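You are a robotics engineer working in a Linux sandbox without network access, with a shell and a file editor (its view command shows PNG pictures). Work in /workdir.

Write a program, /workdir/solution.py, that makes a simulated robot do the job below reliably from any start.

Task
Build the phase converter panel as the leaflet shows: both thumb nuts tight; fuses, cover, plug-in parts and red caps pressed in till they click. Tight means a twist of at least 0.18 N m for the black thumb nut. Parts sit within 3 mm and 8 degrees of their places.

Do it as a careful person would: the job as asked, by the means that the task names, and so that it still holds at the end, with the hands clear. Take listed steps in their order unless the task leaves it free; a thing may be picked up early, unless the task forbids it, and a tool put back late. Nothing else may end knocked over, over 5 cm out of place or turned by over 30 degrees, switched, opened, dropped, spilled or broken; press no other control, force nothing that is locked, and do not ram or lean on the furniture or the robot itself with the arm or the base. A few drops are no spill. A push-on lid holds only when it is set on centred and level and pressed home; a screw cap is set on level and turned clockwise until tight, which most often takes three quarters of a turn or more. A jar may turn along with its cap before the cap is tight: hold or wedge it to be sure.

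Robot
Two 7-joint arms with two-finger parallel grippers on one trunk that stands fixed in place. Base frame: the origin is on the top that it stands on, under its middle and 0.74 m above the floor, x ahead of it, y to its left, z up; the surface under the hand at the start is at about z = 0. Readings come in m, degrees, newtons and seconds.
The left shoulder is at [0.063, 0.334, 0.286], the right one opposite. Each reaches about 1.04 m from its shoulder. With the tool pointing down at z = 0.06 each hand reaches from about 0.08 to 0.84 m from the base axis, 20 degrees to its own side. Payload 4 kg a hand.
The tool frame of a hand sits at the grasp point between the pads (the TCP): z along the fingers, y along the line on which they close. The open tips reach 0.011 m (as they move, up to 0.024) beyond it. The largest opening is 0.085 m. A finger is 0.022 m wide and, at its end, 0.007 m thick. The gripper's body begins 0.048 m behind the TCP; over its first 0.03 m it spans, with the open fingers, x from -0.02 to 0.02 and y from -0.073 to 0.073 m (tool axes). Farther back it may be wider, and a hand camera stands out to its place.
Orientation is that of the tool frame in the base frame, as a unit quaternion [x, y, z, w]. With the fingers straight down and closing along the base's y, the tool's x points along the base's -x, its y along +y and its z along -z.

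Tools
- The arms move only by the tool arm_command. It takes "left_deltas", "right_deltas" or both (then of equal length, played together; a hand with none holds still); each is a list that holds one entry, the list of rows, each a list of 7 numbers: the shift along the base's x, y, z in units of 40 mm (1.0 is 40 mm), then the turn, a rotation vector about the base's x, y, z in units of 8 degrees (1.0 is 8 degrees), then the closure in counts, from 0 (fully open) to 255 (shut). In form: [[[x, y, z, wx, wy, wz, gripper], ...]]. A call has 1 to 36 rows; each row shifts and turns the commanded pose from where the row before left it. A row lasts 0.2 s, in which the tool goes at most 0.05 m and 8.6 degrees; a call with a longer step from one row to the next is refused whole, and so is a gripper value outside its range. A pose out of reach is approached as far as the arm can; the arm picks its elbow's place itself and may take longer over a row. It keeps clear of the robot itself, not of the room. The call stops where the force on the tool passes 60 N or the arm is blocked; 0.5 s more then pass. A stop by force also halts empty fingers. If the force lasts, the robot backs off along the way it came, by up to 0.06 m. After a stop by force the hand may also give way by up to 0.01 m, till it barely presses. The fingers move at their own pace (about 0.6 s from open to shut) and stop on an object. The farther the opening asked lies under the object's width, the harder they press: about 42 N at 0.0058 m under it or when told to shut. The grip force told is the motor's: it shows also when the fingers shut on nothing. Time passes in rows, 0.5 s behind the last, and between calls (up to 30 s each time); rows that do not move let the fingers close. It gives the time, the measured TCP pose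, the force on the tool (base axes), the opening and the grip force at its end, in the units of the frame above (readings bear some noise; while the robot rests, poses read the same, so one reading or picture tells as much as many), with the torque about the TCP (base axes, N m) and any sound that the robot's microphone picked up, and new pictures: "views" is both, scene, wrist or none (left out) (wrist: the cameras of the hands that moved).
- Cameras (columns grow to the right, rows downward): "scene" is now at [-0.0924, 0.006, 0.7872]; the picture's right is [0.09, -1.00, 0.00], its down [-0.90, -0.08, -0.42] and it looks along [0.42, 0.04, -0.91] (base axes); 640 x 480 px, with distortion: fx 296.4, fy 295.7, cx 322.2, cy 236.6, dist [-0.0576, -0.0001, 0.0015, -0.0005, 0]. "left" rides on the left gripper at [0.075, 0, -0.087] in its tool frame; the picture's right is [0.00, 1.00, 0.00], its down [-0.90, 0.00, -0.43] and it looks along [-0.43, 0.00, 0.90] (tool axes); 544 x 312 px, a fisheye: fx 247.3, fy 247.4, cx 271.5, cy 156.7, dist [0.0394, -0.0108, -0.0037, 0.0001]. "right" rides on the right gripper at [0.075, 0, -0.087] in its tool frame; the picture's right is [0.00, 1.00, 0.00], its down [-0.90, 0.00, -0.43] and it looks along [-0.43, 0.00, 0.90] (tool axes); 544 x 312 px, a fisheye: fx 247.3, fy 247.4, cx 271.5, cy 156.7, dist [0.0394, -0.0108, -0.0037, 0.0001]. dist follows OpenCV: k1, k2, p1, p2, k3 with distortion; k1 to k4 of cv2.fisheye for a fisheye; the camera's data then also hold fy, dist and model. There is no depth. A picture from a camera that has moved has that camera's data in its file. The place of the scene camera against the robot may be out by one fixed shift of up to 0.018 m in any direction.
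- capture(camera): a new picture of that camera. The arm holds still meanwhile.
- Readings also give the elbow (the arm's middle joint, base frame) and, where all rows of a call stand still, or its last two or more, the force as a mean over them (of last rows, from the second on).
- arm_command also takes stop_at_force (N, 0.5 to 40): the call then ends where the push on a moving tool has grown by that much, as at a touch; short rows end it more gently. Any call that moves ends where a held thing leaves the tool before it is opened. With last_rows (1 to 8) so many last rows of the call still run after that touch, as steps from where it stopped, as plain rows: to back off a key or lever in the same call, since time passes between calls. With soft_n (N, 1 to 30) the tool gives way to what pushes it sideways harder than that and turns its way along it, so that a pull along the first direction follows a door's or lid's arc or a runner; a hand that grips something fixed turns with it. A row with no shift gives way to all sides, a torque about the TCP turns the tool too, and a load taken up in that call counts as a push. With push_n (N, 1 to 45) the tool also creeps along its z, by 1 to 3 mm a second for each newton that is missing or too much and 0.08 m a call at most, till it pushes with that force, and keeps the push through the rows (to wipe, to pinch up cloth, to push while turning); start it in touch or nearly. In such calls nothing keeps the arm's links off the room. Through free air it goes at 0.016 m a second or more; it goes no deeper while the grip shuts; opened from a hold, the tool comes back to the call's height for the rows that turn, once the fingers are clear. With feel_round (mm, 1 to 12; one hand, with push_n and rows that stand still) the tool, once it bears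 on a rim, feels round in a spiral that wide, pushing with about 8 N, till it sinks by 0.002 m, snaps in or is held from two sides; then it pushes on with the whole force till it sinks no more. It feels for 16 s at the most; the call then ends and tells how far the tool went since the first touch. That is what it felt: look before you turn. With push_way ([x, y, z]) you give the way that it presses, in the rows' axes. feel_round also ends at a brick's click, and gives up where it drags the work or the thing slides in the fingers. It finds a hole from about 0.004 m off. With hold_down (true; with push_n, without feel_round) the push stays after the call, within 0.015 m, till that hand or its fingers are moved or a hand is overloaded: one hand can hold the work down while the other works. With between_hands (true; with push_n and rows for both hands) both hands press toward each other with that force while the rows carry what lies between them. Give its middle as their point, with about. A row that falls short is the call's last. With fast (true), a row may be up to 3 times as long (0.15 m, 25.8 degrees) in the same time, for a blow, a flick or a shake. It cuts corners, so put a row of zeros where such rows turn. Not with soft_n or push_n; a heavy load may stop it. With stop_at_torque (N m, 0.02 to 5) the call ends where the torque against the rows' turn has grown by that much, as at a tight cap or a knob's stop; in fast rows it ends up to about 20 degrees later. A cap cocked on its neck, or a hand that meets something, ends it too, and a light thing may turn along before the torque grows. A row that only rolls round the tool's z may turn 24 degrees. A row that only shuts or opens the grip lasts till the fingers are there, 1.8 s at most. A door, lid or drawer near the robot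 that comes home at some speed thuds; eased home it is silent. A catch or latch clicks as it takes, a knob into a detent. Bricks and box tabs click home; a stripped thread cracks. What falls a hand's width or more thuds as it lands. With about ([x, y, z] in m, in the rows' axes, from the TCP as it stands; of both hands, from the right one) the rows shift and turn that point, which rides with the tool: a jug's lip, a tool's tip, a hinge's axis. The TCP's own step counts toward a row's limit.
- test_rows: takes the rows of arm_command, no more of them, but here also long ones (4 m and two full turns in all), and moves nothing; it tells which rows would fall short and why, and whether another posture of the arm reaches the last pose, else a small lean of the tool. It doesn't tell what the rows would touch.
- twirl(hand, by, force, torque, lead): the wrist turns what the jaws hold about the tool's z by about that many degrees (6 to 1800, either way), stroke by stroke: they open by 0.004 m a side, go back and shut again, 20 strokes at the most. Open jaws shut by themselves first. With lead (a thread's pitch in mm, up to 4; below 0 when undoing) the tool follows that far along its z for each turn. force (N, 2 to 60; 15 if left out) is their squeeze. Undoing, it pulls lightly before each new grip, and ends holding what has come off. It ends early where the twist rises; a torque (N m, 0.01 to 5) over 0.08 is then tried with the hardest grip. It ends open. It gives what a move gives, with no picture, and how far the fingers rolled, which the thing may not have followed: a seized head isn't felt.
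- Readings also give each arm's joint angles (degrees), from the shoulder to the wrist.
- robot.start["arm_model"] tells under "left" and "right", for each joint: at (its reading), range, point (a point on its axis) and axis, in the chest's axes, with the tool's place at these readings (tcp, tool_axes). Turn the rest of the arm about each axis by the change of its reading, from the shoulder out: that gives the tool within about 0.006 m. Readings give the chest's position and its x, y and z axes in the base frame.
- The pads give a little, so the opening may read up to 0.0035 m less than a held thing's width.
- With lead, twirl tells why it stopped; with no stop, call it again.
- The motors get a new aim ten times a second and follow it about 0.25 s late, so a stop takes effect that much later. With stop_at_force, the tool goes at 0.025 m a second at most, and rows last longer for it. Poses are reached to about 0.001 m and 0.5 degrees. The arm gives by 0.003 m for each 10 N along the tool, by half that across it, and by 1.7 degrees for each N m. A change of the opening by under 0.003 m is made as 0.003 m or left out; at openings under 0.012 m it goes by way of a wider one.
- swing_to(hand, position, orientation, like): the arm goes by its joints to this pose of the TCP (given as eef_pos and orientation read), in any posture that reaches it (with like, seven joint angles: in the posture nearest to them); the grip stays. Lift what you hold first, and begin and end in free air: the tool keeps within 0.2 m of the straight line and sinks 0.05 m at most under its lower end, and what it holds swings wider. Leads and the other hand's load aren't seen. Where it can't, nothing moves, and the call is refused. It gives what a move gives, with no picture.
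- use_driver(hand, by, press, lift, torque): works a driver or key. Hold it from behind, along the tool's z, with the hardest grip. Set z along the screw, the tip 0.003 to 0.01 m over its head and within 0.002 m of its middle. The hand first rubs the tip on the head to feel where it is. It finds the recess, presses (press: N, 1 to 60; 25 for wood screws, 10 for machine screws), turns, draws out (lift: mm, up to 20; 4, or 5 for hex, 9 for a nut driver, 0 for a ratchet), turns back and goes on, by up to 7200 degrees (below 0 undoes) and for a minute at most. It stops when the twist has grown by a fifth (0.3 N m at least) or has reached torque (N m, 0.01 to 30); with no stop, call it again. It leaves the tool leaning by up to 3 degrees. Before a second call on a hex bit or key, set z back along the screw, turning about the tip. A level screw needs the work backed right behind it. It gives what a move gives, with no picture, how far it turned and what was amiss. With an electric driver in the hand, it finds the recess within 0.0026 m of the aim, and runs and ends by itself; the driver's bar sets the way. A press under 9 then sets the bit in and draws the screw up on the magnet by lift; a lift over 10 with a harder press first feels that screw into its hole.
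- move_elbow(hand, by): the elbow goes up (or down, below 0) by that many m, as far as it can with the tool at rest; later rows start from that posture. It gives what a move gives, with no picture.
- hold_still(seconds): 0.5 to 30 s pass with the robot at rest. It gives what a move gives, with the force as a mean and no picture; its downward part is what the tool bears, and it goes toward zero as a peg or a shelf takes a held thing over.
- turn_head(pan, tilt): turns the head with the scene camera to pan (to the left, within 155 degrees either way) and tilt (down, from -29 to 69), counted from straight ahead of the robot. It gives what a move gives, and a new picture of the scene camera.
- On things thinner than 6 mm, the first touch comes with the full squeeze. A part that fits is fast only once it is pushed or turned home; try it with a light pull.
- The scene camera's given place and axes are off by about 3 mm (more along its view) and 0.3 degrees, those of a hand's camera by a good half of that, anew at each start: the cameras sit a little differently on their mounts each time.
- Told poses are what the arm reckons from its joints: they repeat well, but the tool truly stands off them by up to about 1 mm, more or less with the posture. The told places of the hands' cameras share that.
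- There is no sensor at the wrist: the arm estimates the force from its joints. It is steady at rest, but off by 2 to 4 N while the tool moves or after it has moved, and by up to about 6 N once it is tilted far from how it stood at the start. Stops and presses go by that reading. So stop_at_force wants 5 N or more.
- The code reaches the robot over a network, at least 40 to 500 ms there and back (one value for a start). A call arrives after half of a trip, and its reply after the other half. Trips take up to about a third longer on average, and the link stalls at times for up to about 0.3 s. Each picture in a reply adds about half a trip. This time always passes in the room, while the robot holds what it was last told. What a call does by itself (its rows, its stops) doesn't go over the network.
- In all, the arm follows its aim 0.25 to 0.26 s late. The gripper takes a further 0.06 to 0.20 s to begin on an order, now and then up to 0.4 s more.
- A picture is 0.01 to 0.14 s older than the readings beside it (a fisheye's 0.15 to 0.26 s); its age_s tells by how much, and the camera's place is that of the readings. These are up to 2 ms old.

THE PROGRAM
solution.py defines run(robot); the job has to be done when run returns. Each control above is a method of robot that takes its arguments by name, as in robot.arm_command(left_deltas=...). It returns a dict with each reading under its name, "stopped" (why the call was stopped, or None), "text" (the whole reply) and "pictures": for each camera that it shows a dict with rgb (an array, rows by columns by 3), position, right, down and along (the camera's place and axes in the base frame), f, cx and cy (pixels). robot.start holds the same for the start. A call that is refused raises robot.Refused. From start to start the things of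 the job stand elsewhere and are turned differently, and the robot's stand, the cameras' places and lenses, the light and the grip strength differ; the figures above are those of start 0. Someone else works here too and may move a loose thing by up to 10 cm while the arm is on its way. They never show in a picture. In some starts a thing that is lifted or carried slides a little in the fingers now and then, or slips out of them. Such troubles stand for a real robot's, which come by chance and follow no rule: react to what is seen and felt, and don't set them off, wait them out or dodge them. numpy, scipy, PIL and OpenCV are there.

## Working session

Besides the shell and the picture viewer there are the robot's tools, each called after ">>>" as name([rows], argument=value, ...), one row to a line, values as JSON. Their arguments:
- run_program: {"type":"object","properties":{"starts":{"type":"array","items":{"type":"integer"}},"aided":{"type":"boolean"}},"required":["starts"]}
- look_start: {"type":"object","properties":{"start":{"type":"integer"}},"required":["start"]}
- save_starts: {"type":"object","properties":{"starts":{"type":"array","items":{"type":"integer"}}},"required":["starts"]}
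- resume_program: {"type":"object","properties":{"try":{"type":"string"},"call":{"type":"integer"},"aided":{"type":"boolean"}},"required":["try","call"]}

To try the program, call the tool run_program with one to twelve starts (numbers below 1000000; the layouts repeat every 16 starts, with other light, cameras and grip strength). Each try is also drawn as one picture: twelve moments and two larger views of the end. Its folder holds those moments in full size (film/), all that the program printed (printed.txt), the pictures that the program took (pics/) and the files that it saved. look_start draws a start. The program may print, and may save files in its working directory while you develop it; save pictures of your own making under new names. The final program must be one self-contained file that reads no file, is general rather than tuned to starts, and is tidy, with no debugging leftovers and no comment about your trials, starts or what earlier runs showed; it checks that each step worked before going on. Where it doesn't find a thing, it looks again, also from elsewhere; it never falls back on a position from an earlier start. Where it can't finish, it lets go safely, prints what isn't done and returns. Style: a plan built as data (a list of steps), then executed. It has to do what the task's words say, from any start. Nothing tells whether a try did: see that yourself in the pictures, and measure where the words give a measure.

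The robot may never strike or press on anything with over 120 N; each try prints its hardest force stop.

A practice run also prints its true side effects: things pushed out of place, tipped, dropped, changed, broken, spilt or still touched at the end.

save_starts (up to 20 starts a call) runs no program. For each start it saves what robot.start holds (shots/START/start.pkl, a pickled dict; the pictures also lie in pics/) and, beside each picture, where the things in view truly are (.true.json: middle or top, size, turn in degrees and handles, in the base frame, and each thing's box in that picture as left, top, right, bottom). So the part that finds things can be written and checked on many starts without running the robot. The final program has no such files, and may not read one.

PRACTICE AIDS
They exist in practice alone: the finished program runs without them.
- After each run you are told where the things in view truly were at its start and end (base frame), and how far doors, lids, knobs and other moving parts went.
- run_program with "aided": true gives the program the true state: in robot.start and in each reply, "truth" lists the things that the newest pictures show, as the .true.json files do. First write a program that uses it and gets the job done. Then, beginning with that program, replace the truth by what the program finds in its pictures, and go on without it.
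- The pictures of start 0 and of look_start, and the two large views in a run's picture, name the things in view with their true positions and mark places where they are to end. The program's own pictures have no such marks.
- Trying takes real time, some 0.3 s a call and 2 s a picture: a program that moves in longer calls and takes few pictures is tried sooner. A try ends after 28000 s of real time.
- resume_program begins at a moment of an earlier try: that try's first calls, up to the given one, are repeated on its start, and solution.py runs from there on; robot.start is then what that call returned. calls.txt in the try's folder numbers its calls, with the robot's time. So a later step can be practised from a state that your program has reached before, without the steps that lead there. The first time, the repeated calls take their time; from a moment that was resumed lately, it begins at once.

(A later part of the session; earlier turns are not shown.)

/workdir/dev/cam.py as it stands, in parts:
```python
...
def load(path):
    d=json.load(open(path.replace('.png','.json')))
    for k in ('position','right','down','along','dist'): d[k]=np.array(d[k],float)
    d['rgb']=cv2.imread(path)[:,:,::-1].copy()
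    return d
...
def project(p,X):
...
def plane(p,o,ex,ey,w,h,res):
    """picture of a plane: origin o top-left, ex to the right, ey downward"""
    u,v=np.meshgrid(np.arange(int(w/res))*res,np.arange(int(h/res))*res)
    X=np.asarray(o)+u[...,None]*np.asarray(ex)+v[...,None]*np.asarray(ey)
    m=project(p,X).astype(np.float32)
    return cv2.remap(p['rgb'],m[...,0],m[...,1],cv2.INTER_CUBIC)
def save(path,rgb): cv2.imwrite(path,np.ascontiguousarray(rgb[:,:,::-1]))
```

View /workdir/pics/a.png

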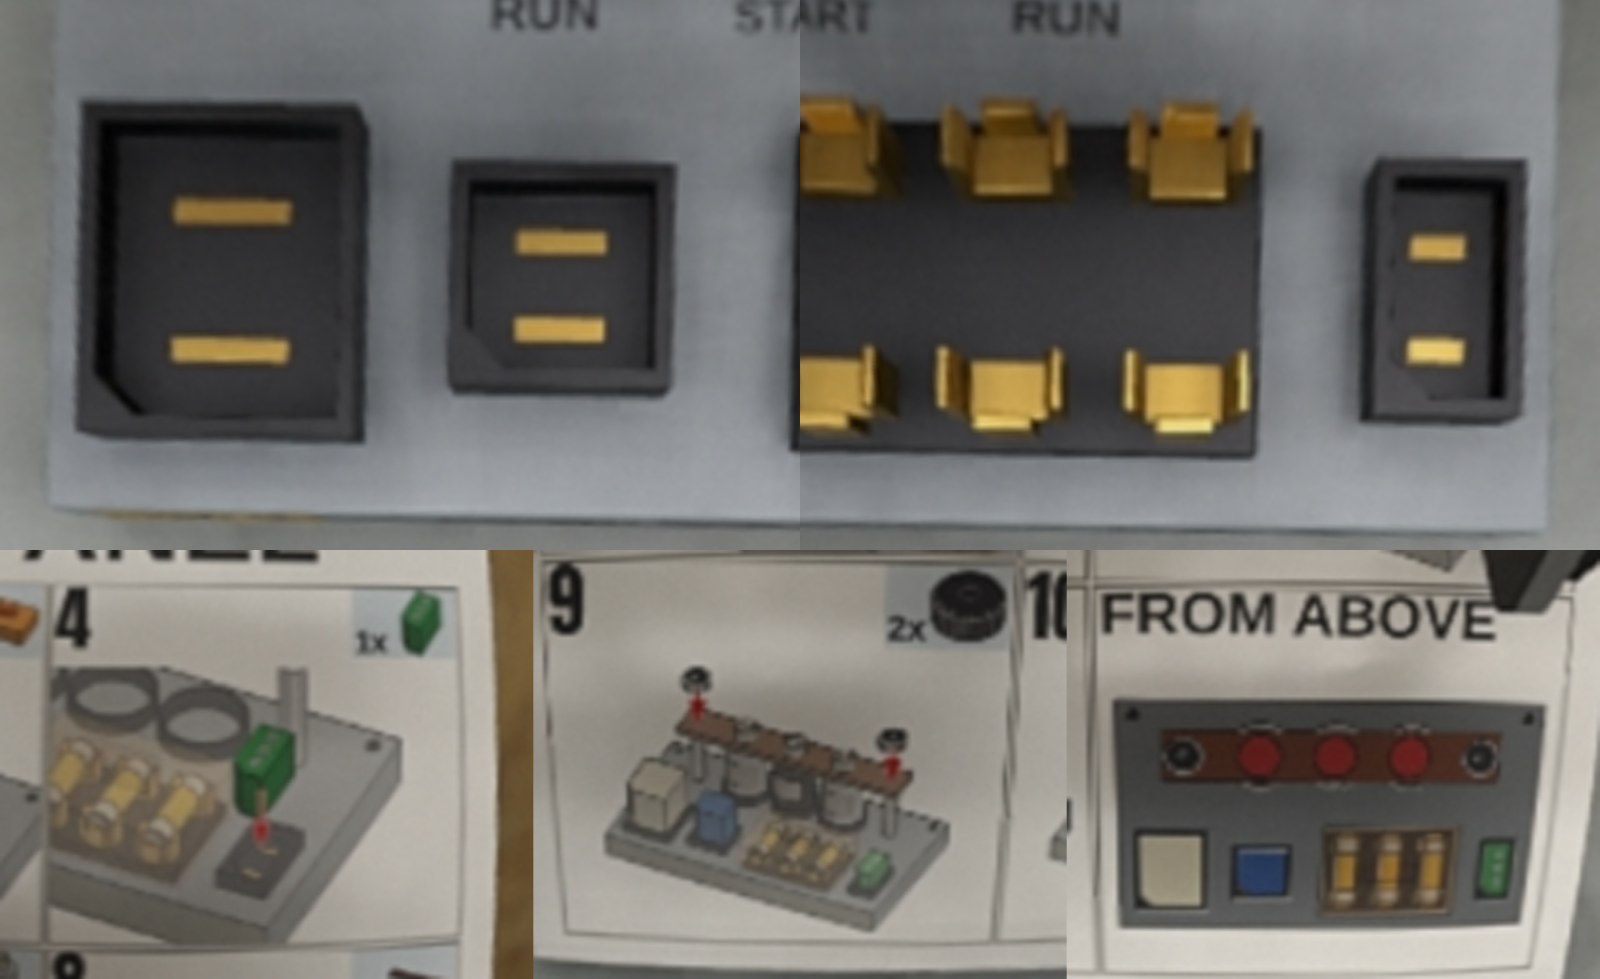

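```bash
cd /workdir; cat > solution.py <<'E'
import numpy as np, pickle
from scipy.spatial.transform import Rotation as Rot
def run(robot):
    st=dict(robot.start)
    def go(hand,p,yaw,g=0,tilt=0,**kw):
        R=Rot.from_rotvec([0,0,yaw],degrees=True)*Rot.from_rotvec([0,-tilt,0],degrees=True)*Rot.from_quat([0,1,0,0])
        p0=np.array(st[hand+'_eef_pos']); R0=Rot.from_quat(st[hand+'_orientation'])
        dp=np.array(p)-p0; dr=(R*R0.inv()).as_rotvec(degrees=True)
        n=int(max(1,np.ceil(np.linalg.norm(dp)/0.04),np.ceil(np.linalg.norm(dr)/8)))
        rows=[[*(dp/n/0.04),*(dr/n/8),g]]*n+[[0,0,0,0,0,0,g]]*2
        rows=[[float(x) for x in r] for r in rows]
        r=robot.arm_command(**{hand+'_deltas':[rows]},**kw); st.update(r)
        print(hand,p,yaw,r['stopped'],r[hand+'_eef_pos'],r[hand+'_orientation'],r[hand+'_joint angles'],r[hand+'_width'])
        return r
    T={}
    for t in st['truth']: T.setdefault(t['name'],[]).append(t)
    go('right',[0.4,-0.25,0.25],0,views='wrist')
    for name,z in (('white contactor',0.075),('green terminal block',0.06)):
        c=T[name][0]['centre']
        go('right',[c[0],c[1],0.15],0)
        for yaw in (0,-60,-120,-180,-240,-290):
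            go('right',[c[0],c[1],0.15],yaw)
            go('right',[c[0],c[1],z],yaw,views='wrist')
            go('right',[c[0],c[1],0.15],yaw)
        go('right',[c[0],c[1],0.2],-150)
        go('right',[c[0],c[1],0.2],0)
E
```

```text
(no output)
```

>>> run_program(starts=[3], aided=true)

```text
start 3: the program ran to its end; ended at 94 s after 43 calls; force stops 0; side effects: none; picture: runs/004_start3/film.png
truly, at the start (base frame, m): panel chassis middle [0.298, 0.017, 0.056], turned -91.0 degrees; run capacitor middle [0.102, 0.187, 0.044], turned 75.0 degrees; start capacitor middle [0.488, 0.156, 0.044], turned 160.0 degrees; run capacitor middle [0.489, 0.288, 0.044], turned -146.0 degrees; brown clamp strap middle [0.292, 0.355, 0.016], turned -80.0 degrees; red terminal cap middle [0.441, 0.005, 0.009], turned 12.0 degrees; red terminal cap middle [0.147, 0.112, 0.009], turned -31.0 degrees; red terminal cap middle [0.449, 0.455, 0.009], turned -180.0 degrees; black thumb nut middle [0.507, -0.342, 0.008], turned -116.0 degrees; black thumb nut middle [0.506, -0.001, 0.008], turned -115.0 degrees; white contactor middle [0.376, -0.197, 0.022], turned -63.0 degrees; blue start relay middle [0.174, -0.237, 0.017], turned 95.0 degrees; green terminal block middle [0.423, -0.314, 0.01], turned -119.0 degrees; cartridge fuse middle [0.481, -0.104, 0.007], turned 124.0 degrees; cartridge fuse middle [0.559, -0.251, 0.007], turned 166.0 degrees; cartridge fuse middle [0.357, -0.314, 0.007], turned -6.0 degrees
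truly, at the end (base frame, m): panel chassis middle [0.298, 0.017, 0.056], turned -91.0 degrees; run capacitor middle [0.102, 0.187, 0.044], turned 75.0 degrees; start capacitor middle [0.488, 0.156, 0.044], turned 160.0 degrees; run capacitor middle [0.489, 0.288, 0.044], turned -146.0 degrees; brown clamp strap middle [0.292, 0.355, 0.016], turned -80.0 degrees; red terminal cap middle [0.441, 0.005, 0.009], turned 12.0 degrees; red terminal cap middle [0.147, 0.112, 0.009], turned -31.0 degrees; red terminal cap middle [0.449, 0.455, 0.009], turned -180.0 degrees; black thumb nut middle [0.507, -0.342, 0.008], turned -116.0 degrees; black thumb nut middle [0.506, -0.001, 0.008], turned -115.0 degrees; white contactor middle [0.376, -0.197, 0.022], turned -63.0 degrees; blue start relay middle [0.174, -0.237, 0.017], turned 95.0 degrees; green terminal block middle [0.423, -0.314, 0.01], turned -119.0 degrees; cartridge fuse middle [0.481, -0.104, 0.007], turned 124.0 degrees; cartridge fuse middle [0.559, -0.251, 0.007], turned 166.0 degrees; cartridge fuse middle [0.357, -0.314, 0.007], turned -6.0 degrees
0.0, 0.002] [-37.8, 31.0, -56.6, 114.3, 33.0, 52.2, 144.1] 0.0851
right [0.423, -0.314, 0.15] -60 None [0.4231, -0.3141, 0.1502] [0.5, 0.866, -0.002, -0.001] [-27.4, 25.2, -39.9, 114.2, 21.5, 48.3, 95.6] 0.0851
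right [0.423, -0.314, 0.06] -60 None [0.4234, -0.3143, 0.06] [0.5, 0.866, 0.003, -0.001] [-20.2, 35.2, -30.7, 120.3, 32.2, 32.6, 86.5] 0.0851
right [0.423, -0.314, 0.15] -60 None [0.4227, -0.3136, 0.1506] [0.503, 0.864, -0.002, -0.001] [-27.5, 25.2, -40.2, 114.2, 21.7, 48.3, 94.9] 0.0851
right [0.423, -0.314, 0.15] -120 None [0.4232, -0.3146, 0.1493] [0.865, 0.502, 0.0, 0.001] [-16.3, 21.8, -24.2, 114.9, 12.5, 45.6, 45.1] 0.0851
right [0.423, -0.314, 0.06] -120 None [0.4227, -0.3141, 0.0595] [0.867, 0.499, -0.001, 0.0] [-10.7, 32.6, -17.8, 120.7, 19.7, 29.6, 38.1] 0.0851
right [0.423, -0.314, 0.15] -120 None [0.4227, -0.3135, 0.1506] [0.865, 0.502, 0.0, 0.001] [-16.3, 21.7, -24.4, 114.9, 12.4, 45.8, 45.1] 0.0851
right [0.423, -0.314, 0.15] -180 None [0.4233, -0.3151, 0.1497] [1.0, -0.001, 0.001, -0.001] [-5.0, 20.1, -9.1, 115.3, 4.3, 44.8, -6.7] 0.0851
right [0.423, -0.314, 0.06] -180 None [0.423, -0.3137, 0.0603] [1.0, -0.001, 0.001, -0.001] [-2.5, 31.1, -6.5, 121.1, 7.1, 28.0, -9.4] 0.0851
right [0.423, -0.314, 0.15] -180 None [0.4222, -0.3136, 0.1495] [1.0, 0.0, -0.001, 0.003] [-4.0, 20.1, -8.6, 115.2, 4.7, 45.1, -7.5] 0.0851
right [0.423, -0.314, 0.15] -240 None [0.4234, -0.3149, 0.1507] [0.866, -0.5, 0.001, 0.001] [6.9, 19.5, 6.0, 115.6, -2.7, 45.1, -59.3] 0.0851
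right [0.423, -0.314, 0.06] -240 None [0.4228, -0.3143, 0.0598] [0.866, -0.5, 0.0, 0.001] [5.9, 30.8, 4.8, 121.3, -5.0, 28.1, -57.3] 0.0851
right [0.423, -0.314, 0.15] -240 None [0.4235, -0.314, 0.1501] [0.866, -0.5, 0.0, -0.003] [5.3, 19.5, 4.1, 115.6, -2.4, 44.8, -59.7] 0.0851
right [0.423, -0.314, 0.15] -290 None [0.423, -0.3138, 0.1503] [-0.574, 0.819, 0.0, -0.001] [15.3, 19.8, 16.6, 115.8, -7.7, 45.6, -104.2] 0.0851
right [0.423, -0.314, 0.06] -290 None [0.4224, -0.3142, 0.0595] [-0.574, 0.819, 0.0, -0.001] [11.9, 31.1, 12.9, 121.5, -13.6, 28.9, -98.7] 0.0851
right [0.423, -0.314, 0.15] -290 None [0.4236, -0.3142, 0.1505] [-0.574, 0.819, 0.0, 0.001] [16.1, 19.8, 17.8, 116.0, -8.4, 45.3, -103.4] 0.0851
right [0.423, -0.314, 0.2] -150 None [0.4234, -0.3132, 0.2011] [0.966, 0.259, 0.001, 0.002] [-6.2, 15.2, -10.9, 110.4, 3.8, 54.6, 23.4] 0.0851
right [0.423, -0.314, 0.2] 0 None [0.423, -0.3139, 0.1993] [0.001, 1.0, -0.001, 0.002] [-32.5, 20.8, -45.5, 109.9, 17.9, 56.3, 158.7] 0.0851
```

```bash
cd /workdir/dev; cat > mont.py <<'E'
from cam import *
def crop(p,X,half=55,k=4):
    u,v=project(p,X)
    M=np.array([[k,0,k*(half-u)],[0,k,k*(half-v)]],float)
    return cv2.warpAffine(p['rgb'],M,(2*half*k,2*half*k),flags=cv2.INTER_CUBIC)[::-1,::-1]
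def grid(ims,n):
    ims=list(ims)
    h=max(i.shape[0] for i in ims); w=max(i.shape[1] for i in ims)
    ims=[np.pad(i,((0,h-i.shape[0]),(0,w-i.shape[1]),(0,0))) for i in ims]
    while len(ims)%n: ims.append(np.zeros_like(ims[0]))
    return np.vstack([np.hstack(ims[i:i+n]) for i in range(0,len(ims),n)])
E
python3 -c "
from mont import *
fs=sorted(glob.glob('../runs/004_start3/pics/*right.png'))[2:]
ims=[crop(load(f),[0.376,-0.197,0.022],75,3) for f in fs[:6]]+[crop(load(f),[0.423,-0.314,0.01],45,5) for f in fs[6:]]
save('../pics/a.png',grid(ims,4))
"
```

```text
(no output)
```

View /workdir/pics/a.png

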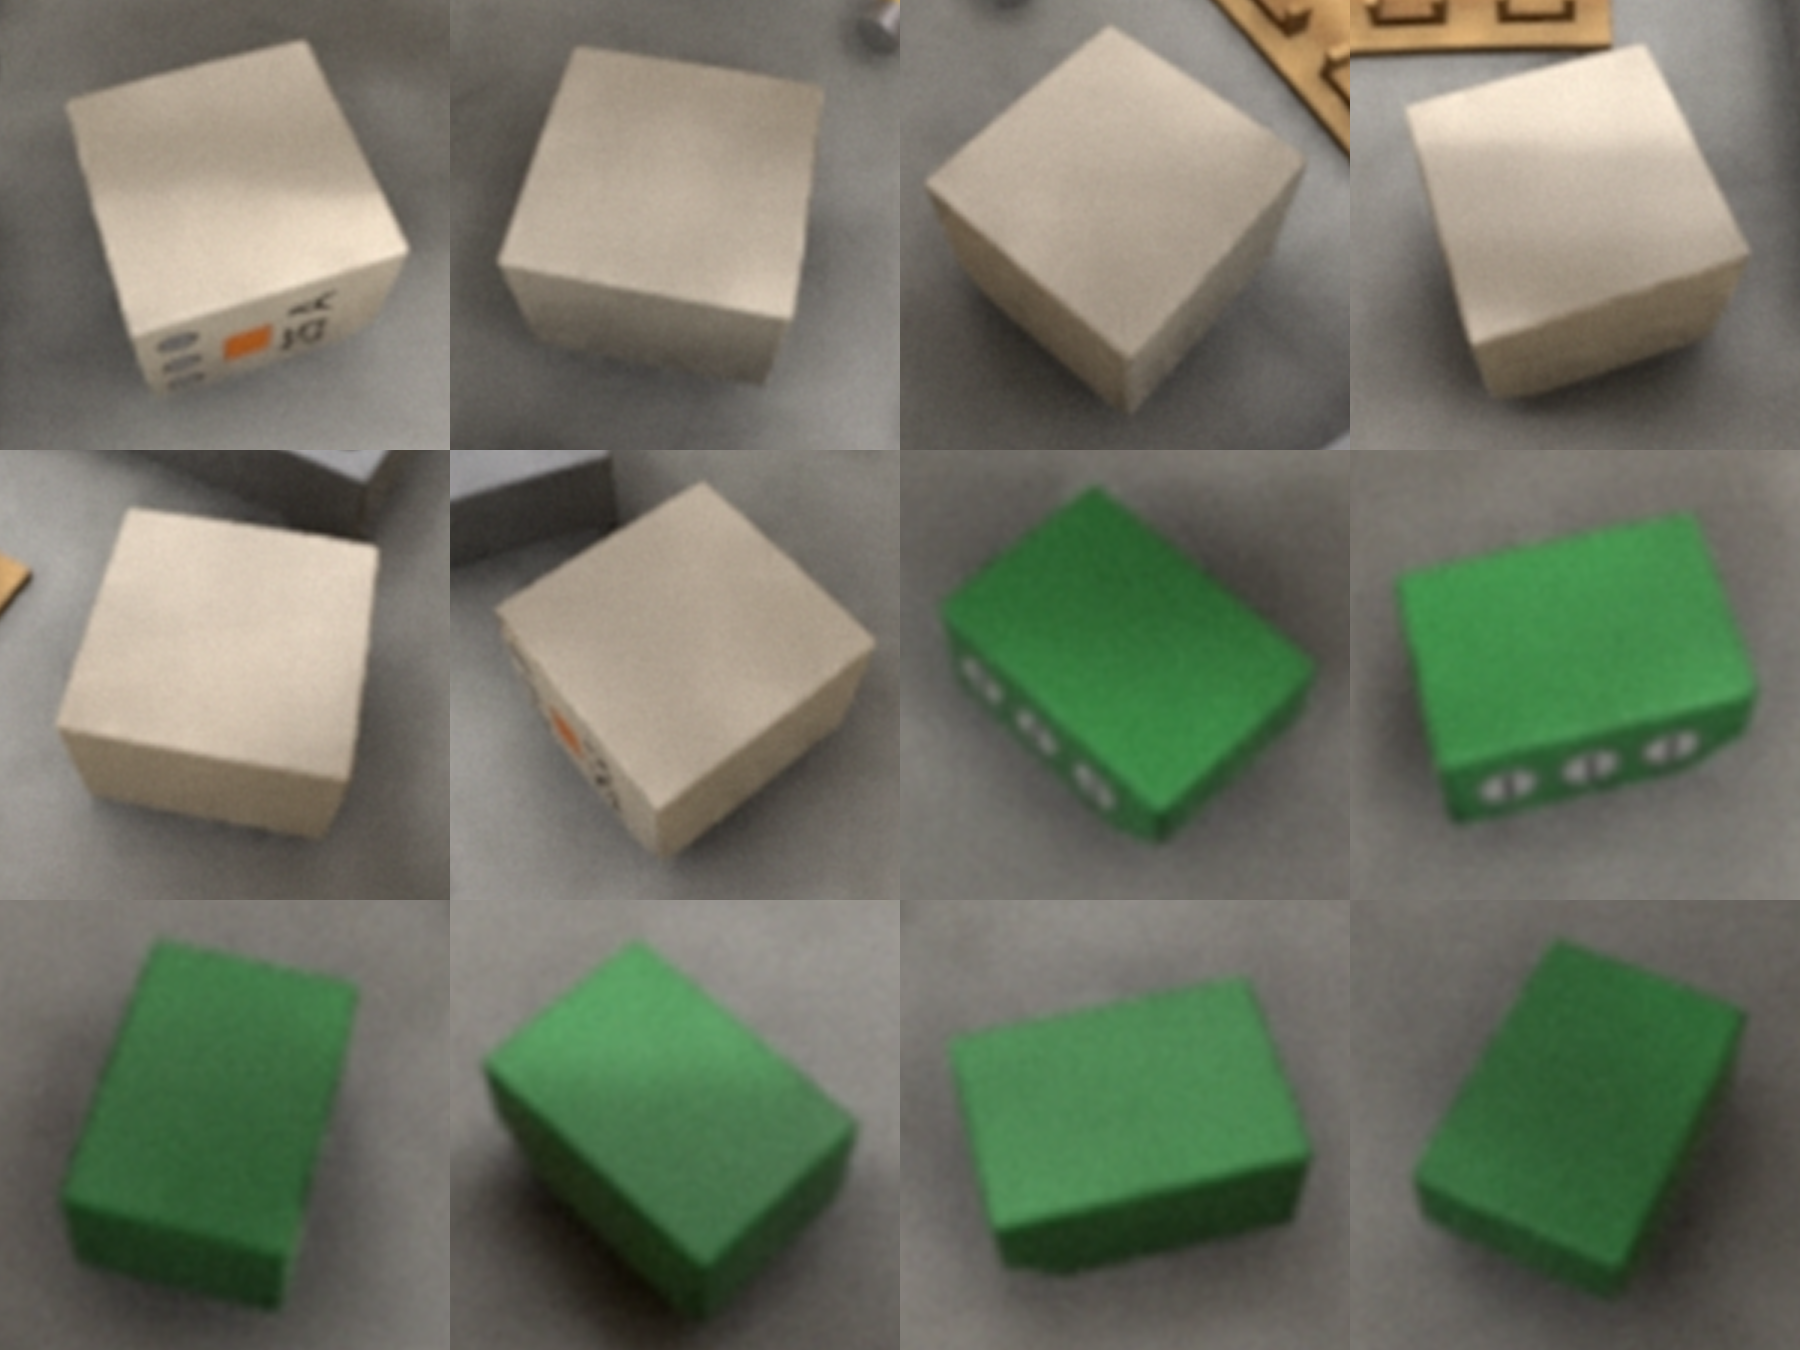

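View /workdir/runs/004_start3/film.png

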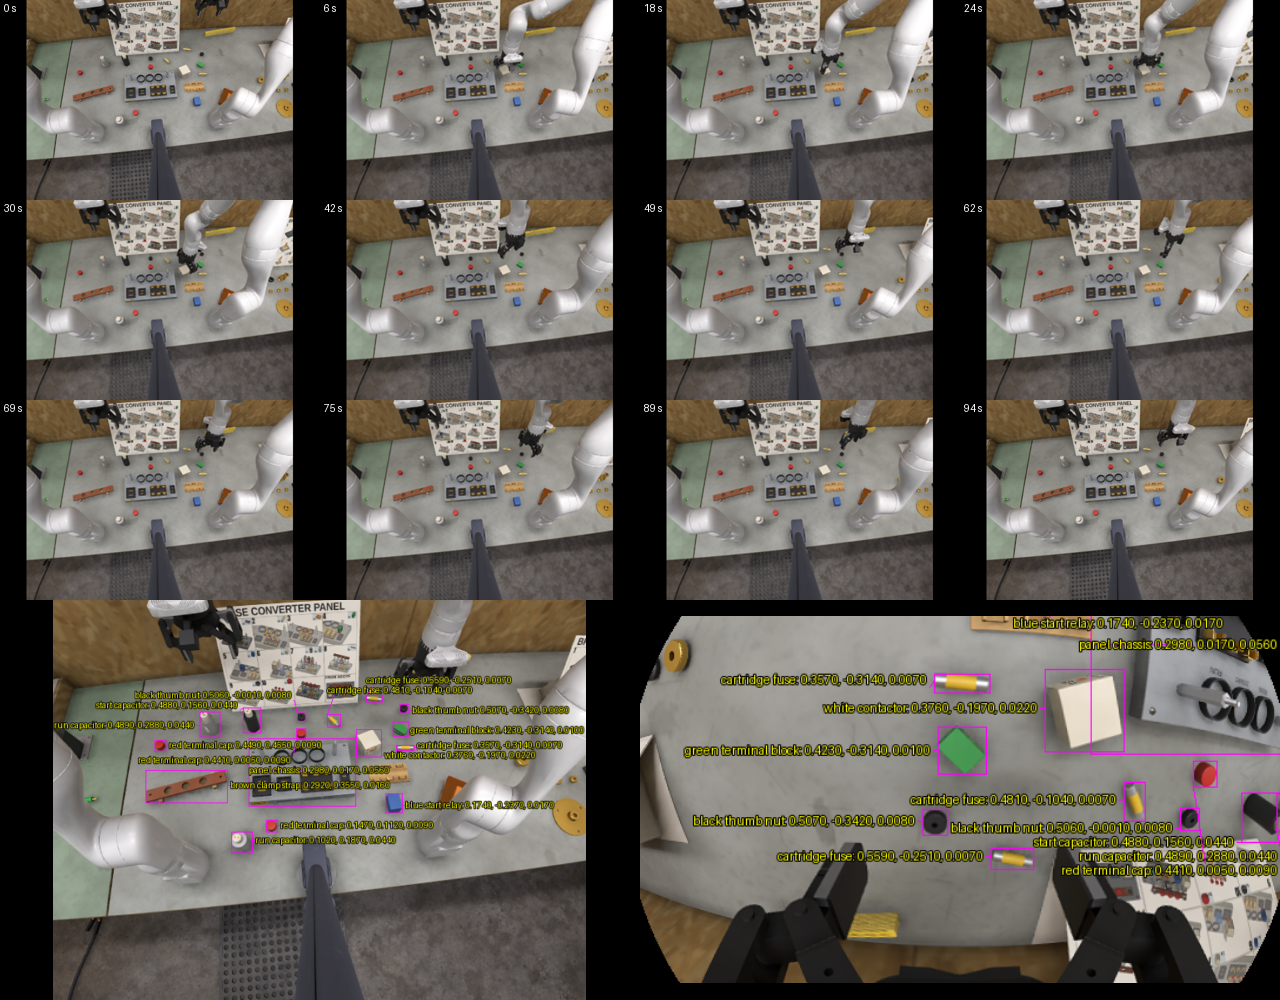

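```bash
cd /workdir; ls runs/004_start3/film; python3 -c "
import cv2,glob
for f in sorted(glob.glob('runs/004_start3/film/*.png'))[:20]: print(f,cv2.imread(f).shape)"
```

```text
00_0s.png
01_6s.png
02_18s.png
03_24s.png
04_30s.png
05_42s.png
06_49s.png
07_62s.png
08_69s.png
09_75s.png
10_89s.png
11_94s.png
runs/004_start3/film/00_0s.png (400, 640, 3)
runs/004_start3/film/01_6s.png (400, 640, 3)
runs/004_start3/film/02_18s.png (400, 640, 3)
runs/004_start3/film/03_24s.png (400, 640, 3)
runs/004_start3/film/04_30s.png (400, 640, 3)
runs/004_start3/film/05_42s.png (400, 640, 3)
runs/004_start3/film/06_49s.png (400, 640, 3)
runs/004_start3/film/07_62s.png (400, 640, 3)
runs/004_start3/film/08_69s.png (400, 640, 3)
runs/004_start3/film/09_75s.png (400, 640, 3)
runs/004_start3/film/10_89s.png (400, 640, 3)
runs/004_start3/film/11_94s.png (400, 640, 3)
```

```bash
cd /workdir/dev; python3 - <<'E'
import pickle, numpy as np
from scipy.spatial.transform import Rotation as Rot
np.set_printoptions(precision=4,suppress=True,linewidth=150)
def fk(m,q):
    R=np.eye(3); t=np.zeros(3); P=[];A=[]
    for i in range(7):
        p=R@m['point'][i]+t; a=R@np.array(m['axis'][i]); a/=np.linalg.norm(a)
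        P.append(p);A.append(a)
        Q=Rot.from_rotvec(a*(q[i]-m['at'][i]),degrees=True).as_matrix()
        R=Q@R; t=Q@(t-p)+p
    return np.array(P),np.array(A),R@m['tcp']+t,R@np.array(m['tool_axes']).T
for s in (0,3,14):
    d=pickle.load(open(f'../shots/{s}/start.pkl','rb'))
    for h in ('left','right'):
        P,A,t,R=fk(d['arm_model'][h],np.zeros(7))
        print(s,h); print(np.hstack([P+[0,0,0.2858],A])) if s!=3 else None; print(t+[0,0,0.2858],R.T.ravel())
E
```

```text
0 left
[[ 0.06    0.33    0.1575  0.      0.     -1.    ]
 [ 0.06    0.3353  0.2858  0.0001  1.      0.    ]
 [ 0.06    0.3418  0.4962  0.      0.0001  1.    ]
 [ 0.06    0.3354  0.7066  0.      1.     -0.    ]
 [ 0.0599  0.329   0.915  -0.      0.      1.    ]
 [ 0.0599  0.3288  1.021   0.      1.      0.    ]
 [ 0.0599  0.3286  1.1885 -0.     -0.0001  1.    ]]
[0.0599 0.3286 1.3305] [-1.      0.0002 -0.     -0.0002 -1.     -0.0001 -0.     -0.0001  1.    ]
0 right
[[ 0.06   -0.33    0.1575  0.      0.      1.    ]
 [ 0.06   -0.3354  0.2858  0.      1.      0.    ]
 [ 0.0599 -0.3418  0.4963  0.0001 -0.     -1.    ]
 [ 0.0599 -0.3354  0.7066 -0.0001  1.     -0.    ]
 [ 0.0599 -0.329   0.9151  0.     -0.     -1.    ]
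 [ 0.0599 -0.3288  1.021  -0.0002  1.     -0.0001]
 [ 0.0599 -0.3287  1.1885 -0.     -0.0001 -1.    ]]
[ 0.06   -0.3286  1.3305] [-1.     -0.0003  0.      0.0003 -1.      0.0001  0.      0.0001  1.    ]
3 left
[0.06   0.3286 1.3304] [-1.     -0.0001 -0.      0.0001 -1.     -0.     -0.     -0.      1.    ]
3 right
[ 0.0599 -0.3287  1.3304] [-1.      0.0001 -0.0001 -0.0001 -1.      0.     -0.0001  0.      1.    ]
14 left
[[ 0.06    0.33    0.1575  0.      0.     -1.    ]
 [ 0.06    0.3353  0.2858  0.      1.      0.    ]
 [ 0.06    0.3417  0.4962 -0.      0.      1.    ]
 [ 0.06    0.3353  0.7066  0.0001  1.     -0.    ]
 [ 0.06    0.329   0.915   0.      0.      1.    ]
 [ 0.06    0.3289  1.0209  0.      1.     -0.    ]
 [ 0.0599  0.3287  1.1884 -0.      0.      1.    ]]
[0.0598 0.3287 1.3304] [-1.     -0.0001 -0.      0.0001 -1.      0.     -0.      0.      1.    ]
14 right
[[ 0.06   -0.33    0.1575  0.      0.      1.    ]
 [ 0.06   -0.3354  0.2858  0.      1.      0.    ]
 [ 0.0601 -0.3417  0.4962 -0.     -0.0001 -1.    ]
 [ 0.06   -0.3354  0.7066 -0.      1.     -0.    ]
 [ 0.0601 -0.329   0.9151 -0.0001  0.     -1.    ]
 [ 0.06   -0.3288  1.021  -0.0001  1.      0.0001]
 [ 0.0601 -0.3286  1.1885 -0.0001  0.0001 -1.    ]]
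[ 0.0601 -0.3286  1.3305] [-1.     -0.      0.0001  0.     -1.     -0.0001  0.0001 -0.0001  1.    ]
```

```bash
cd /workdir; cat > dev/ex.py <<'E'
import numpy as np, pickle
from scipy.spatial.transform import Rotation as Rot
def tool(yaw,tilt=0): return Rot.from_rotvec([0,0,yaw],degrees=True)*Rot.from_rotvec([0,-tilt,0],degrees=True)*Rot.from_quat([0,1,0,0])
class X:
    def __init__(s,robot):
        s.r=robot; s.st=dict(robot.start); s.T={}
        for t in s.st.get('truth',[]): s.T.setdefault(t['name'],[]).append(t)
    def show(s,hand,r,tag=''):
        s.st.update(r)
        print(tag,hand,r['time'],r['stopped'],r[hand+'_eef_pos'],r[hand+'_orientation'],r[hand+'_joint angles'],r[hand+'_width'],r[hand+'_wrist_force'],r[hand+'_grasp_force'])
        return r
    def go(s,hand,p,yaw,g=0,tilt=0,**kw):
        R=tool(yaw,tilt); st=s.st
        p0=np.array(st[hand+'_eef_pos']); R0=Rot.from_quat(st[hand+'_orientation'])
        dp=np.array(p)-p0; dr=(R*R0.inv()).as_rotvec(degrees=True)
        n=int(max(1,np.ceil(np.linalg.norm(dp)/0.04),np.ceil(np.linalg.norm(dr)/8)))
        rows=[[*(dp/n/0.04),*(dr/n/8),g]]*n+[[0,0,0,0,0,0,g]]*2
        rows=[[float(x) for x in r] for r in rows]
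        return s.show(hand,s.r.arm_command(**{hand+'_deltas':[rows]},**kw),'go')
    def swing(s,hand,p,yaw,tilt=0,like=None):
        kw={} if like is None else dict(like=like)
        try: return s.show(hand,s.r.swing_to(hand=hand,position=list(p),orientation=list(tool(yaw,tilt).as_quat()),**kw),'swing')
        except s.r.Refused as e: print('refused',e)
E
cat dev/ex.py - > solution.py <<'E'
def run(robot):
    x=X(robot)
    x.go('left',[0.45,0.35,0.3],0)
    x.swing('right',[0.35,-0.2,0.3],-170,0)
    x.go('right',[0.33,-0.2,0.3],-212,25,views='wrist') if 0 else None
    x.go('right',[0.3,-0.15,0.25],-205,0,30,views='wrist')
    x.go('right',[0.3,-0.15,0.45],-205,0,65,views='wrist')
    x.go('right',[0.3,-0.15,0.70],-205,0,70,views='wrist')
    x.go('right',[0.35,-0.15,0.4],-205,0,0)
    x.go('right',[0.35,-0.0,0.2],-180,0,30,views='wrist')
    x.go('right',[0.4,-0.1,0.3],-200,0,0)
    x.go('right',[0.45,0.08,0.3],-270,0,60,views='wrist')
    x.go('left',[0.45,0.35,0.3],90)
    robot.capture(camera='right')
    x.go('left',[0.45,0.35,0.3],90,255)
    robot.capture(camera='right')
    robot.capture(camera='left')
    for g in (220,180,140,100,60,0):
        x.go('left',[0.45,0.35,0.3],90,g,views='wrist')
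    r=x.swing('left',[0.45,0.35,0.3],-90)
    print(r['text'])
E
```

```text
(no output)
```

>>> run_program(starts=[3])

```text
start 3: the program ran to its end; ended at 49 s after 21 calls; force stops 0; side effects: none; picture: runs/005_start3/film.png
truly, at the start (base frame, m): panel chassis middle [0.298, 0.017, 0.056], turned -91.0 degrees; run capacitor middle [0.102, 0.187, 0.044], turned 75.0 degrees; start capacitor middle [0.488, 0.156, 0.044], turned 160.0 degrees; run capacitor middle [0.489, 0.288, 0.044], turned -146.0 degrees; brown clamp strap middle [0.292, 0.355, 0.016], turned -80.0 degrees; red terminal cap middle [0.441, 0.005, 0.009], turned 12.0 degrees; red terminal cap middle [0.147, 0.112, 0.009], turned -31.0 degrees; red terminal cap middle [0.449, 0.455, 0.009], turned -180.0 degrees; black thumb nut middle [0.507, -0.342, 0.008], turned -116.0 degrees; black thumb nut middle [0.506, -0.001, 0.008], turned -115.0 degrees; white contactor middle [0.376, -0.197, 0.022], turned -63.0 degrees; blue start relay middle [0.174, -0.237, 0.017], turned 95.0 degrees; green terminal block middle [0.423, -0.314, 0.01], turned -119.0 degrees; cartridge fuse middle [0.481, -0.104, 0.007], turned 124.0 degrees; cartridge fuse middle [0.559, -0.251, 0.007], turned 166.0 degrees; cartridge fuse middle [0.357, -0.314, 0.007], turned -6.0 degrees
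truly, at the end (base frame, m): panel chassis middle [0.298, 0.017, 0.056], turned -91.0 degrees; run capacitor middle [0.102, 0.187, 0.044], turned 75.0 degrees; start capacitor middle [0.488, 0.156, 0.044], turned 160.0 degrees; run capacitor middle [0.489, 0.288, 0.044], turned -146.0 degrees; brown clamp strap middle [0.292, 0.355, 0.016], turned -80.0 degrees; red terminal cap middle [0.441, 0.005, 0.009], turned 12.0 degrees; red terminal cap middle [0.147, 0.112, 0.009], turned -31.0 degrees; red terminal cap middle [0.449, 0.455, 0.009], turned -180.0 degrees; black thumb nut middle [0.507, -0.342, 0.008], turned -116.0 degrees; black thumb nut middle [0.506, -0.001, 0.008], turned -115.0 degrees; white contactor middle [0.376, -0.197, 0.022], turned -63.0 degrees; blue start relay middle [0.174, -0.237, 0.017], turned 95.0 degrees; green terminal block middle [0.423, -0.314, 0.01], turned -119.0 degrees; cartridge fuse middle [0.481, -0.104, 0.007], turned 124.0 degrees; cartridge fuse middle [0.559, -0.251, 0.007], turned 166.0 degrees; cartridge fuse middle [0.357, -0.314, 0.007], turned -6.0 degrees
] [0.966, -0.003, -0.257, -0.001] [-130.9, -42.5, -151.8, 75.7, -30.0, 95.1, -17.9] 0.0851 [-0.3, 1.5, 0.3] 0.0
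go right 21.9 None [0.3992, -0.0997, 0.3005] [0.985, -0.173, -0.001, -0.002] [-116.4, -19.1, -134.7, 89.6, -14.1, 77.1, -36.7] 0.0851 [-0.6, 0.4, 0.8] 0.0
go right 25.4 None [0.4499, 0.0807, 0.3003] [0.614, -0.61, -0.355, -0.354] [-137.7, -29.6, -143.5, 105.6, -85.2, 75.4, -54.1] 0.0851 [-0.5, -1.2, 0.5] 0.0
go left 29.0 None [0.4499, 0.3498, 0.2998] [-0.707, 0.707, 0.0, 0.001] [-15.6, 12.9, -15.7, 93.7, 3.7, 73.8, 89.2] 0.0851 [0.7, -2.1, -1.1] 0.1
go left 30.6 None [0.4499, 0.3498, 0.2998] [-0.707, 0.707, 0.0, 0.001] [-15.6, 12.9, -15.7, 93.7, 3.7, 73.8, 89.3] 0.0 [0.6, -2.0, -1.0] 29.8
go left 32.6 None [0.4499, 0.3498, 0.2998] [-0.707, 0.707, 0.0, 0.001] [-15.6, 12.9, -15.7, 93.7, 3.7, 73.8, 89.3] 0.0119 [0.7, -2.0, -1.0] 0.0
go left 34.0 None [0.4505, 0.3506, 0.2998] [-0.706, 0.708, 0.001, -0.003] [-15.8, 13.3, -15.7, 93.3, 3.5, 74.3, 89.6] 0.0248 [-0.9, -0.9, 0.0] 0.1
go left 35.4 None [0.4494, 0.3502, 0.3007] [0.708, -0.706, 0.002, 0.001] [-15.9, 12.9, -15.7, 93.6, 3.3, 73.9, 89.5] 0.0389 [-0.7, -1.8, 0.0] 0.1
go left 36.8 None [0.4506, 0.35, 0.2996] [0.708, -0.706, -0.001, -0.002] [-15.5, 13.0, -15.7, 93.7, 3.9, 73.8, 88.9] 0.0521 [0.3, -0.7, -1.1] 0.0
go left 38.2 None [0.4499, 0.3498, 0.2998] [-0.706, 0.708, -0.001, -0.001] [-15.7, 13.0, -15.7, 93.6, 3.5, 73.9, 89.6] 0.0647 [-0.2, -0.3, -1.7] 0.0
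go left 39.6 None [0.4497, 0.3499, 0.3008] [-0.706, 0.708, -0.001, -0.001] [-15.7, 12.9, -15.7, 93.5, 3.5, 74.1, 89.6] 0.0848 [-0.5, -0.6, -1.4] 0.0
swing left 48.9 None [0.4501, 0.3502, 0.3] [0.708, 0.707, -0.001, -0.002] [29.5, 13.9, 41.6, 94.9, -9.4, 75.0, -76.2] 0.0848 [0.2, -0.1, -1.4] 0.1
time: 48.9
left_eef_pos: [0.4501, 0.3502, 0.3]
left_orientation: [0.708, 0.707, -0.001, -0.002]
left_wrist_force: [0.2, -0.1, -1.4]
left_wrist_torque: [0.07, 0.13, 0.04]
left_width: 0.0848
left_grasp_force: 0.1
left_joint angles: [29.5, 13.9, 41.6, 94.9, -9.4, 75.0, -76.2]
left_elbow: [0.155, 0.2839, 0.6931]
right_eef_pos: [0.4499, 0.0807, 0.3005]
right_orientation: [0.614, -0.61, -0.355, -0.354]
right_wrist_force: [-0.4, -1.2, 0.6]
right_wrist_torque: [0.17, -0.12, -0.27]
right_width: 0.0851
right_grasp_force: 0.1
right_joint angles: [-137.6, -29.6, -143.4, 105.5, -85.2, 75.4, -54.1]
right_elbow: [0.2052, -0.175, 0.65]
chest position: [-0.0001, -0.0002, 0.2859]
chest axes: [[1.0, 0.0, 0.0], [0.0, 1.0, 0.0], [0.0, 0.0, 1.0]]
head pan, tilt: [-6.0, 67.8]
```

```bash
cd /workdir/dev; head -8 ../runs/005_start3/printed.txt; python3 -c "
from mont import *
fs=sorted(glob.glob('../runs/005_start3/pics/*right.png'))[1:]+sorted(glob.glob('../runs/005_start3/pics/*left.png'))[1:]
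print(fs)
ims=[load(f)['rgb'][::-1,::-1] for f in fs[:12]]
save('../pics/a.png',grid(ims,3))
"
```

```text
go left 2.0 None [0.45, 0.3499, 0.2994] [0.0, 1.0, 0.0, 0.0] [-26.7, 14.6, -30.2, 93.3, 7.5, 74.2, 175.3] 0.0851 [-0.2, -1.6, -0.9] 0.1
swing right 8.2 None [0.3496, -0.1997, 0.2995] [0.996, 0.088, -0.002, 0.001] [-93.6, -38.6, -71.3, 103.8, -36.1, 90.5, 36.8] 0.0851 [-0.6, -0.1, 1.2] 0.0
go right 10.5 None [0.3007, -0.1499, 0.2508] [0.943, -0.211, -0.252, -0.056] [-115.8, -41.9, -95.9, 102.4, -40.5, 106.7, 4.7] 0.0851 [0.2, -0.3, 1.9] 0.0
go right 13.5 None [0.2997, -0.1497, 0.3817] [0.875, -0.194, -0.434, -0.097] [-170.6, -24.1, -175.3, 84.7, -28.3, 117.6, -31.7] 0.0851 [1.0, -0.1, 0.1] 0.0
go right 14.5 None [0.2988, -0.1493, 0.3825] [0.875, -0.194, -0.434, -0.097] [-170.5, -23.9, -175.3, 84.8, -28.3, 117.6, -31.7] 0.0851 [0.9, -0.2, 0.6] 0.1
go right 17.1 None [0.3502, -0.1502, 0.3993] [0.976, -0.216, -0.001, -0.001] [-123.2, -4.9, -147.6, 85.1, -2.8, 90.7, -49.5] 0.0851 [0.5, -0.4, 0.3] 0.0
go right 19.6 None [0.3503, -0.0003, 0.1997] [0.966, -0.003, -0.257, -0.001] [-130.9, -42.5, -151.8, 75.7, -30.0, 95.1, -17.9] 0.0851 [-0.3, 1.5, 0.3] 0.0
go right 21.9 None [0.3992, -0.0997, 0.3005] [0.985, -0.173, -0.001, -0.002] [-116.4, -19.1, -134.7, 89.6, -14.1, 77.1, -36.7] 0.0851 [-0.6, 0.4, 0.8] 0.0
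['../runs/005_start3/pics/004_right.png', '../runs/005_start3/pics/005_right.png', '../runs/005_start3/pics/007_right.png', '../runs/005_start3/pics/009_right.png', '../runs/005_start3/pics/012_right.png', '../runs/005_start3/pics/015_right.png', '../runs/005_start3/pics/018_right.png', '../runs/005_start3/pics/019_left.png', '../runs/005_start3/pics/020_left.png', '../runs/005_start3/pics/021_left.png', '../runs/005_start3/pics/022_left.png', '../runs/005_start3/pics/023_left.png', '../runs/005_start3/pics/025_left.png', '../runs/005_start3/pics/026_left.png']
```

View /workdir/pics/a.png

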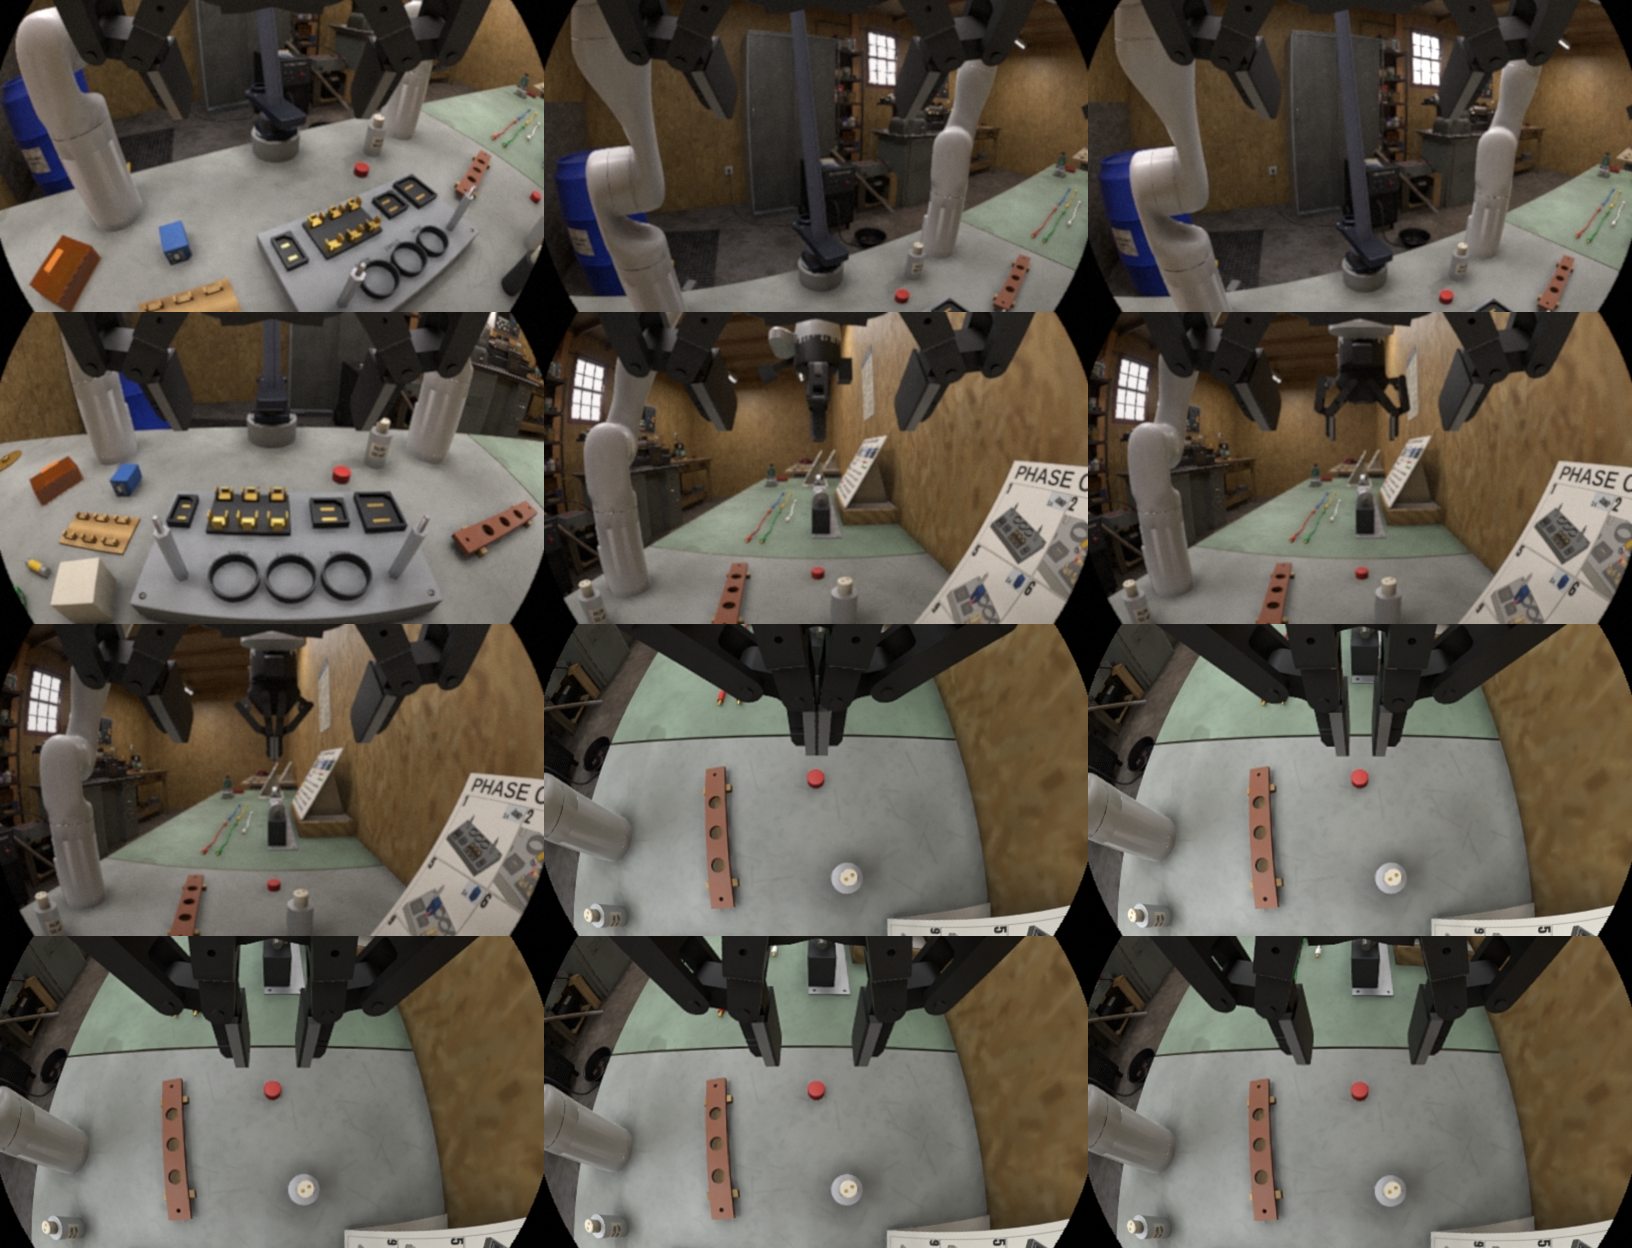

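```bash
cd /workdir/dev; cat >> mont.py <<'E'
def ruled(p,o,ex,ey,w,h,res,step=0.01,lab=None):
    """plane picture with a grid; labels: coordinates (mm) along ex, ey from lab=(x0,y0,sx,sy)"""
    im=plane(p,o,ex,ey,w,h,res).copy()
    im=(255*(im/255.)**0.7).astype(np.uint8)
    x0,y0,sx,sy=lab or (0,0,1,1)
    ov=im.copy()
    for i in range(int(w/step)+1):
        x=int(round(i*step/res)); cv2.line(ov,(x,0),(x,9999),(0,255,255),1)
        if i%2==0: cv2.putText(im,'%d'%round(1000*(x0+sx*i*step)),(x+1,11),0,0.4,(255,255,0),1); cv2.putText(ov,'%d'%round(1000*(x0+sx*i*step)),(x+1,11),0,0.4,(255,255,0),1)
    for i in range(int(h/step)+1):
        y=int(round(i*step/res)); cv2.line(ov,(0,y),(9999,y),(0,255,255),1)
        if i%2==0:
            for I in (im,ov): cv2.putText(I,'%d'%round(1000*(y0+sy*i*step)),(1,y-2),0,0.4,(255,255,0),1)
    return cv2.addWeighted(im,0.75,ov,0.25,0)
E
python3 -c "
from mont import *
d='../runs/005_start3/pics/'
a=ruled(load(d+'012_right.png'),[0.45-0.12,0.35,0.3+0.2],[1,0,0],[0,0,-1],0.2,0.24,0.0004,lab=(0.12,-0.2,-1,1))
b=ruled(load(d+'015_right.png'),[0.45-0.1,0.35,0.3+0.2],[1,0,0],[0,0,-1],0.2,0.24,0.0004,lab=(0.1,-0.2,-1,1))
c=ruled(load(d+'018_right.png'),[0.45-0.1,0.35,0.3+0.2],[1,0,0],[0,0,-1],0.2,0.24,0.0004,lab=(0.1,-0.2,-1,1))
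e=ruled(load(d+'005_right.png'),[0.16,0,0.7],[-1,0,0],[0,0,-1],0.4,0.72,0.0012,step=0.04,lab=(0.16,0.7,-1,-1))
f=ruled(load(d+'004_right.png'),[0.12,0,0.22],[-1,0,0],[0,0,-1],0.24,0.24,0.0004,step=0.02,lab=(0.12,0.22,-1,-1))
g=ruled(load(d+'009_right.png'),[0.0,-0.1,0.22],[0,1,0],[0,0,-1],0.2,0.24,0.0004,step=0.02,lab=(-0.1,0.22,1,-1))
save('../pics/a.png',grid([a,b,c,e,f,g],3))
"
cd ..; cat dev/ex.py - > solution.py <<'E'
def run(robot):
    x=X(robot)
    x.go('right',[0.40,-0.25,0.12],-60)
    h='right'; cmd=np.array([0.40,-0.25,0.12]); rng=np.random.default_rng(0)
    def step(d,n=1,z=0,**kw):
        nonlocal cmd
        d=np.array(d,float); cmd=cmd+d
        r=robot.arm_command(right_deltas=[[[*map(float,d/n/0.04),0,0,0,0]]*n+[[0,0,0,0,0,0,0]]*z],**kw)
        e=(Rot.from_quat(r['right_orientation'])*tool(-60).inv()).as_rotvec(degrees=True)
        print(np.round(d*1000,1),n,z,'err',np.round((np.array(r['right_eef_pos'])-cmd)*1000,1),np.round(e,2),r['time'],r['right_wrist_force'])
    for i in range(3): step([0,0,0])
    for i in range(6): step([0.0003,0,0])
    for i in range(4): step([0,0.001,0])
    for i in range(4): step([0,0,-0.002])
    step([0,0,0],1,10)
    for i in range(3): step([0,0,0.03],1); step([0,0,0]); step([0,0,-0.03],6); step([0,0,0])
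    for i in range(2): step([0,0,0.03],1,5); step([0,0,-0.03],30)
    for i in range(2): step([0,0,0.03],2,5); step([0,0,-0.03],3,stop_at_force=6)
    print(robot.hold_still(seconds=3)['right_eef_pos'],cmd)
E
```

```text
(no output)
```

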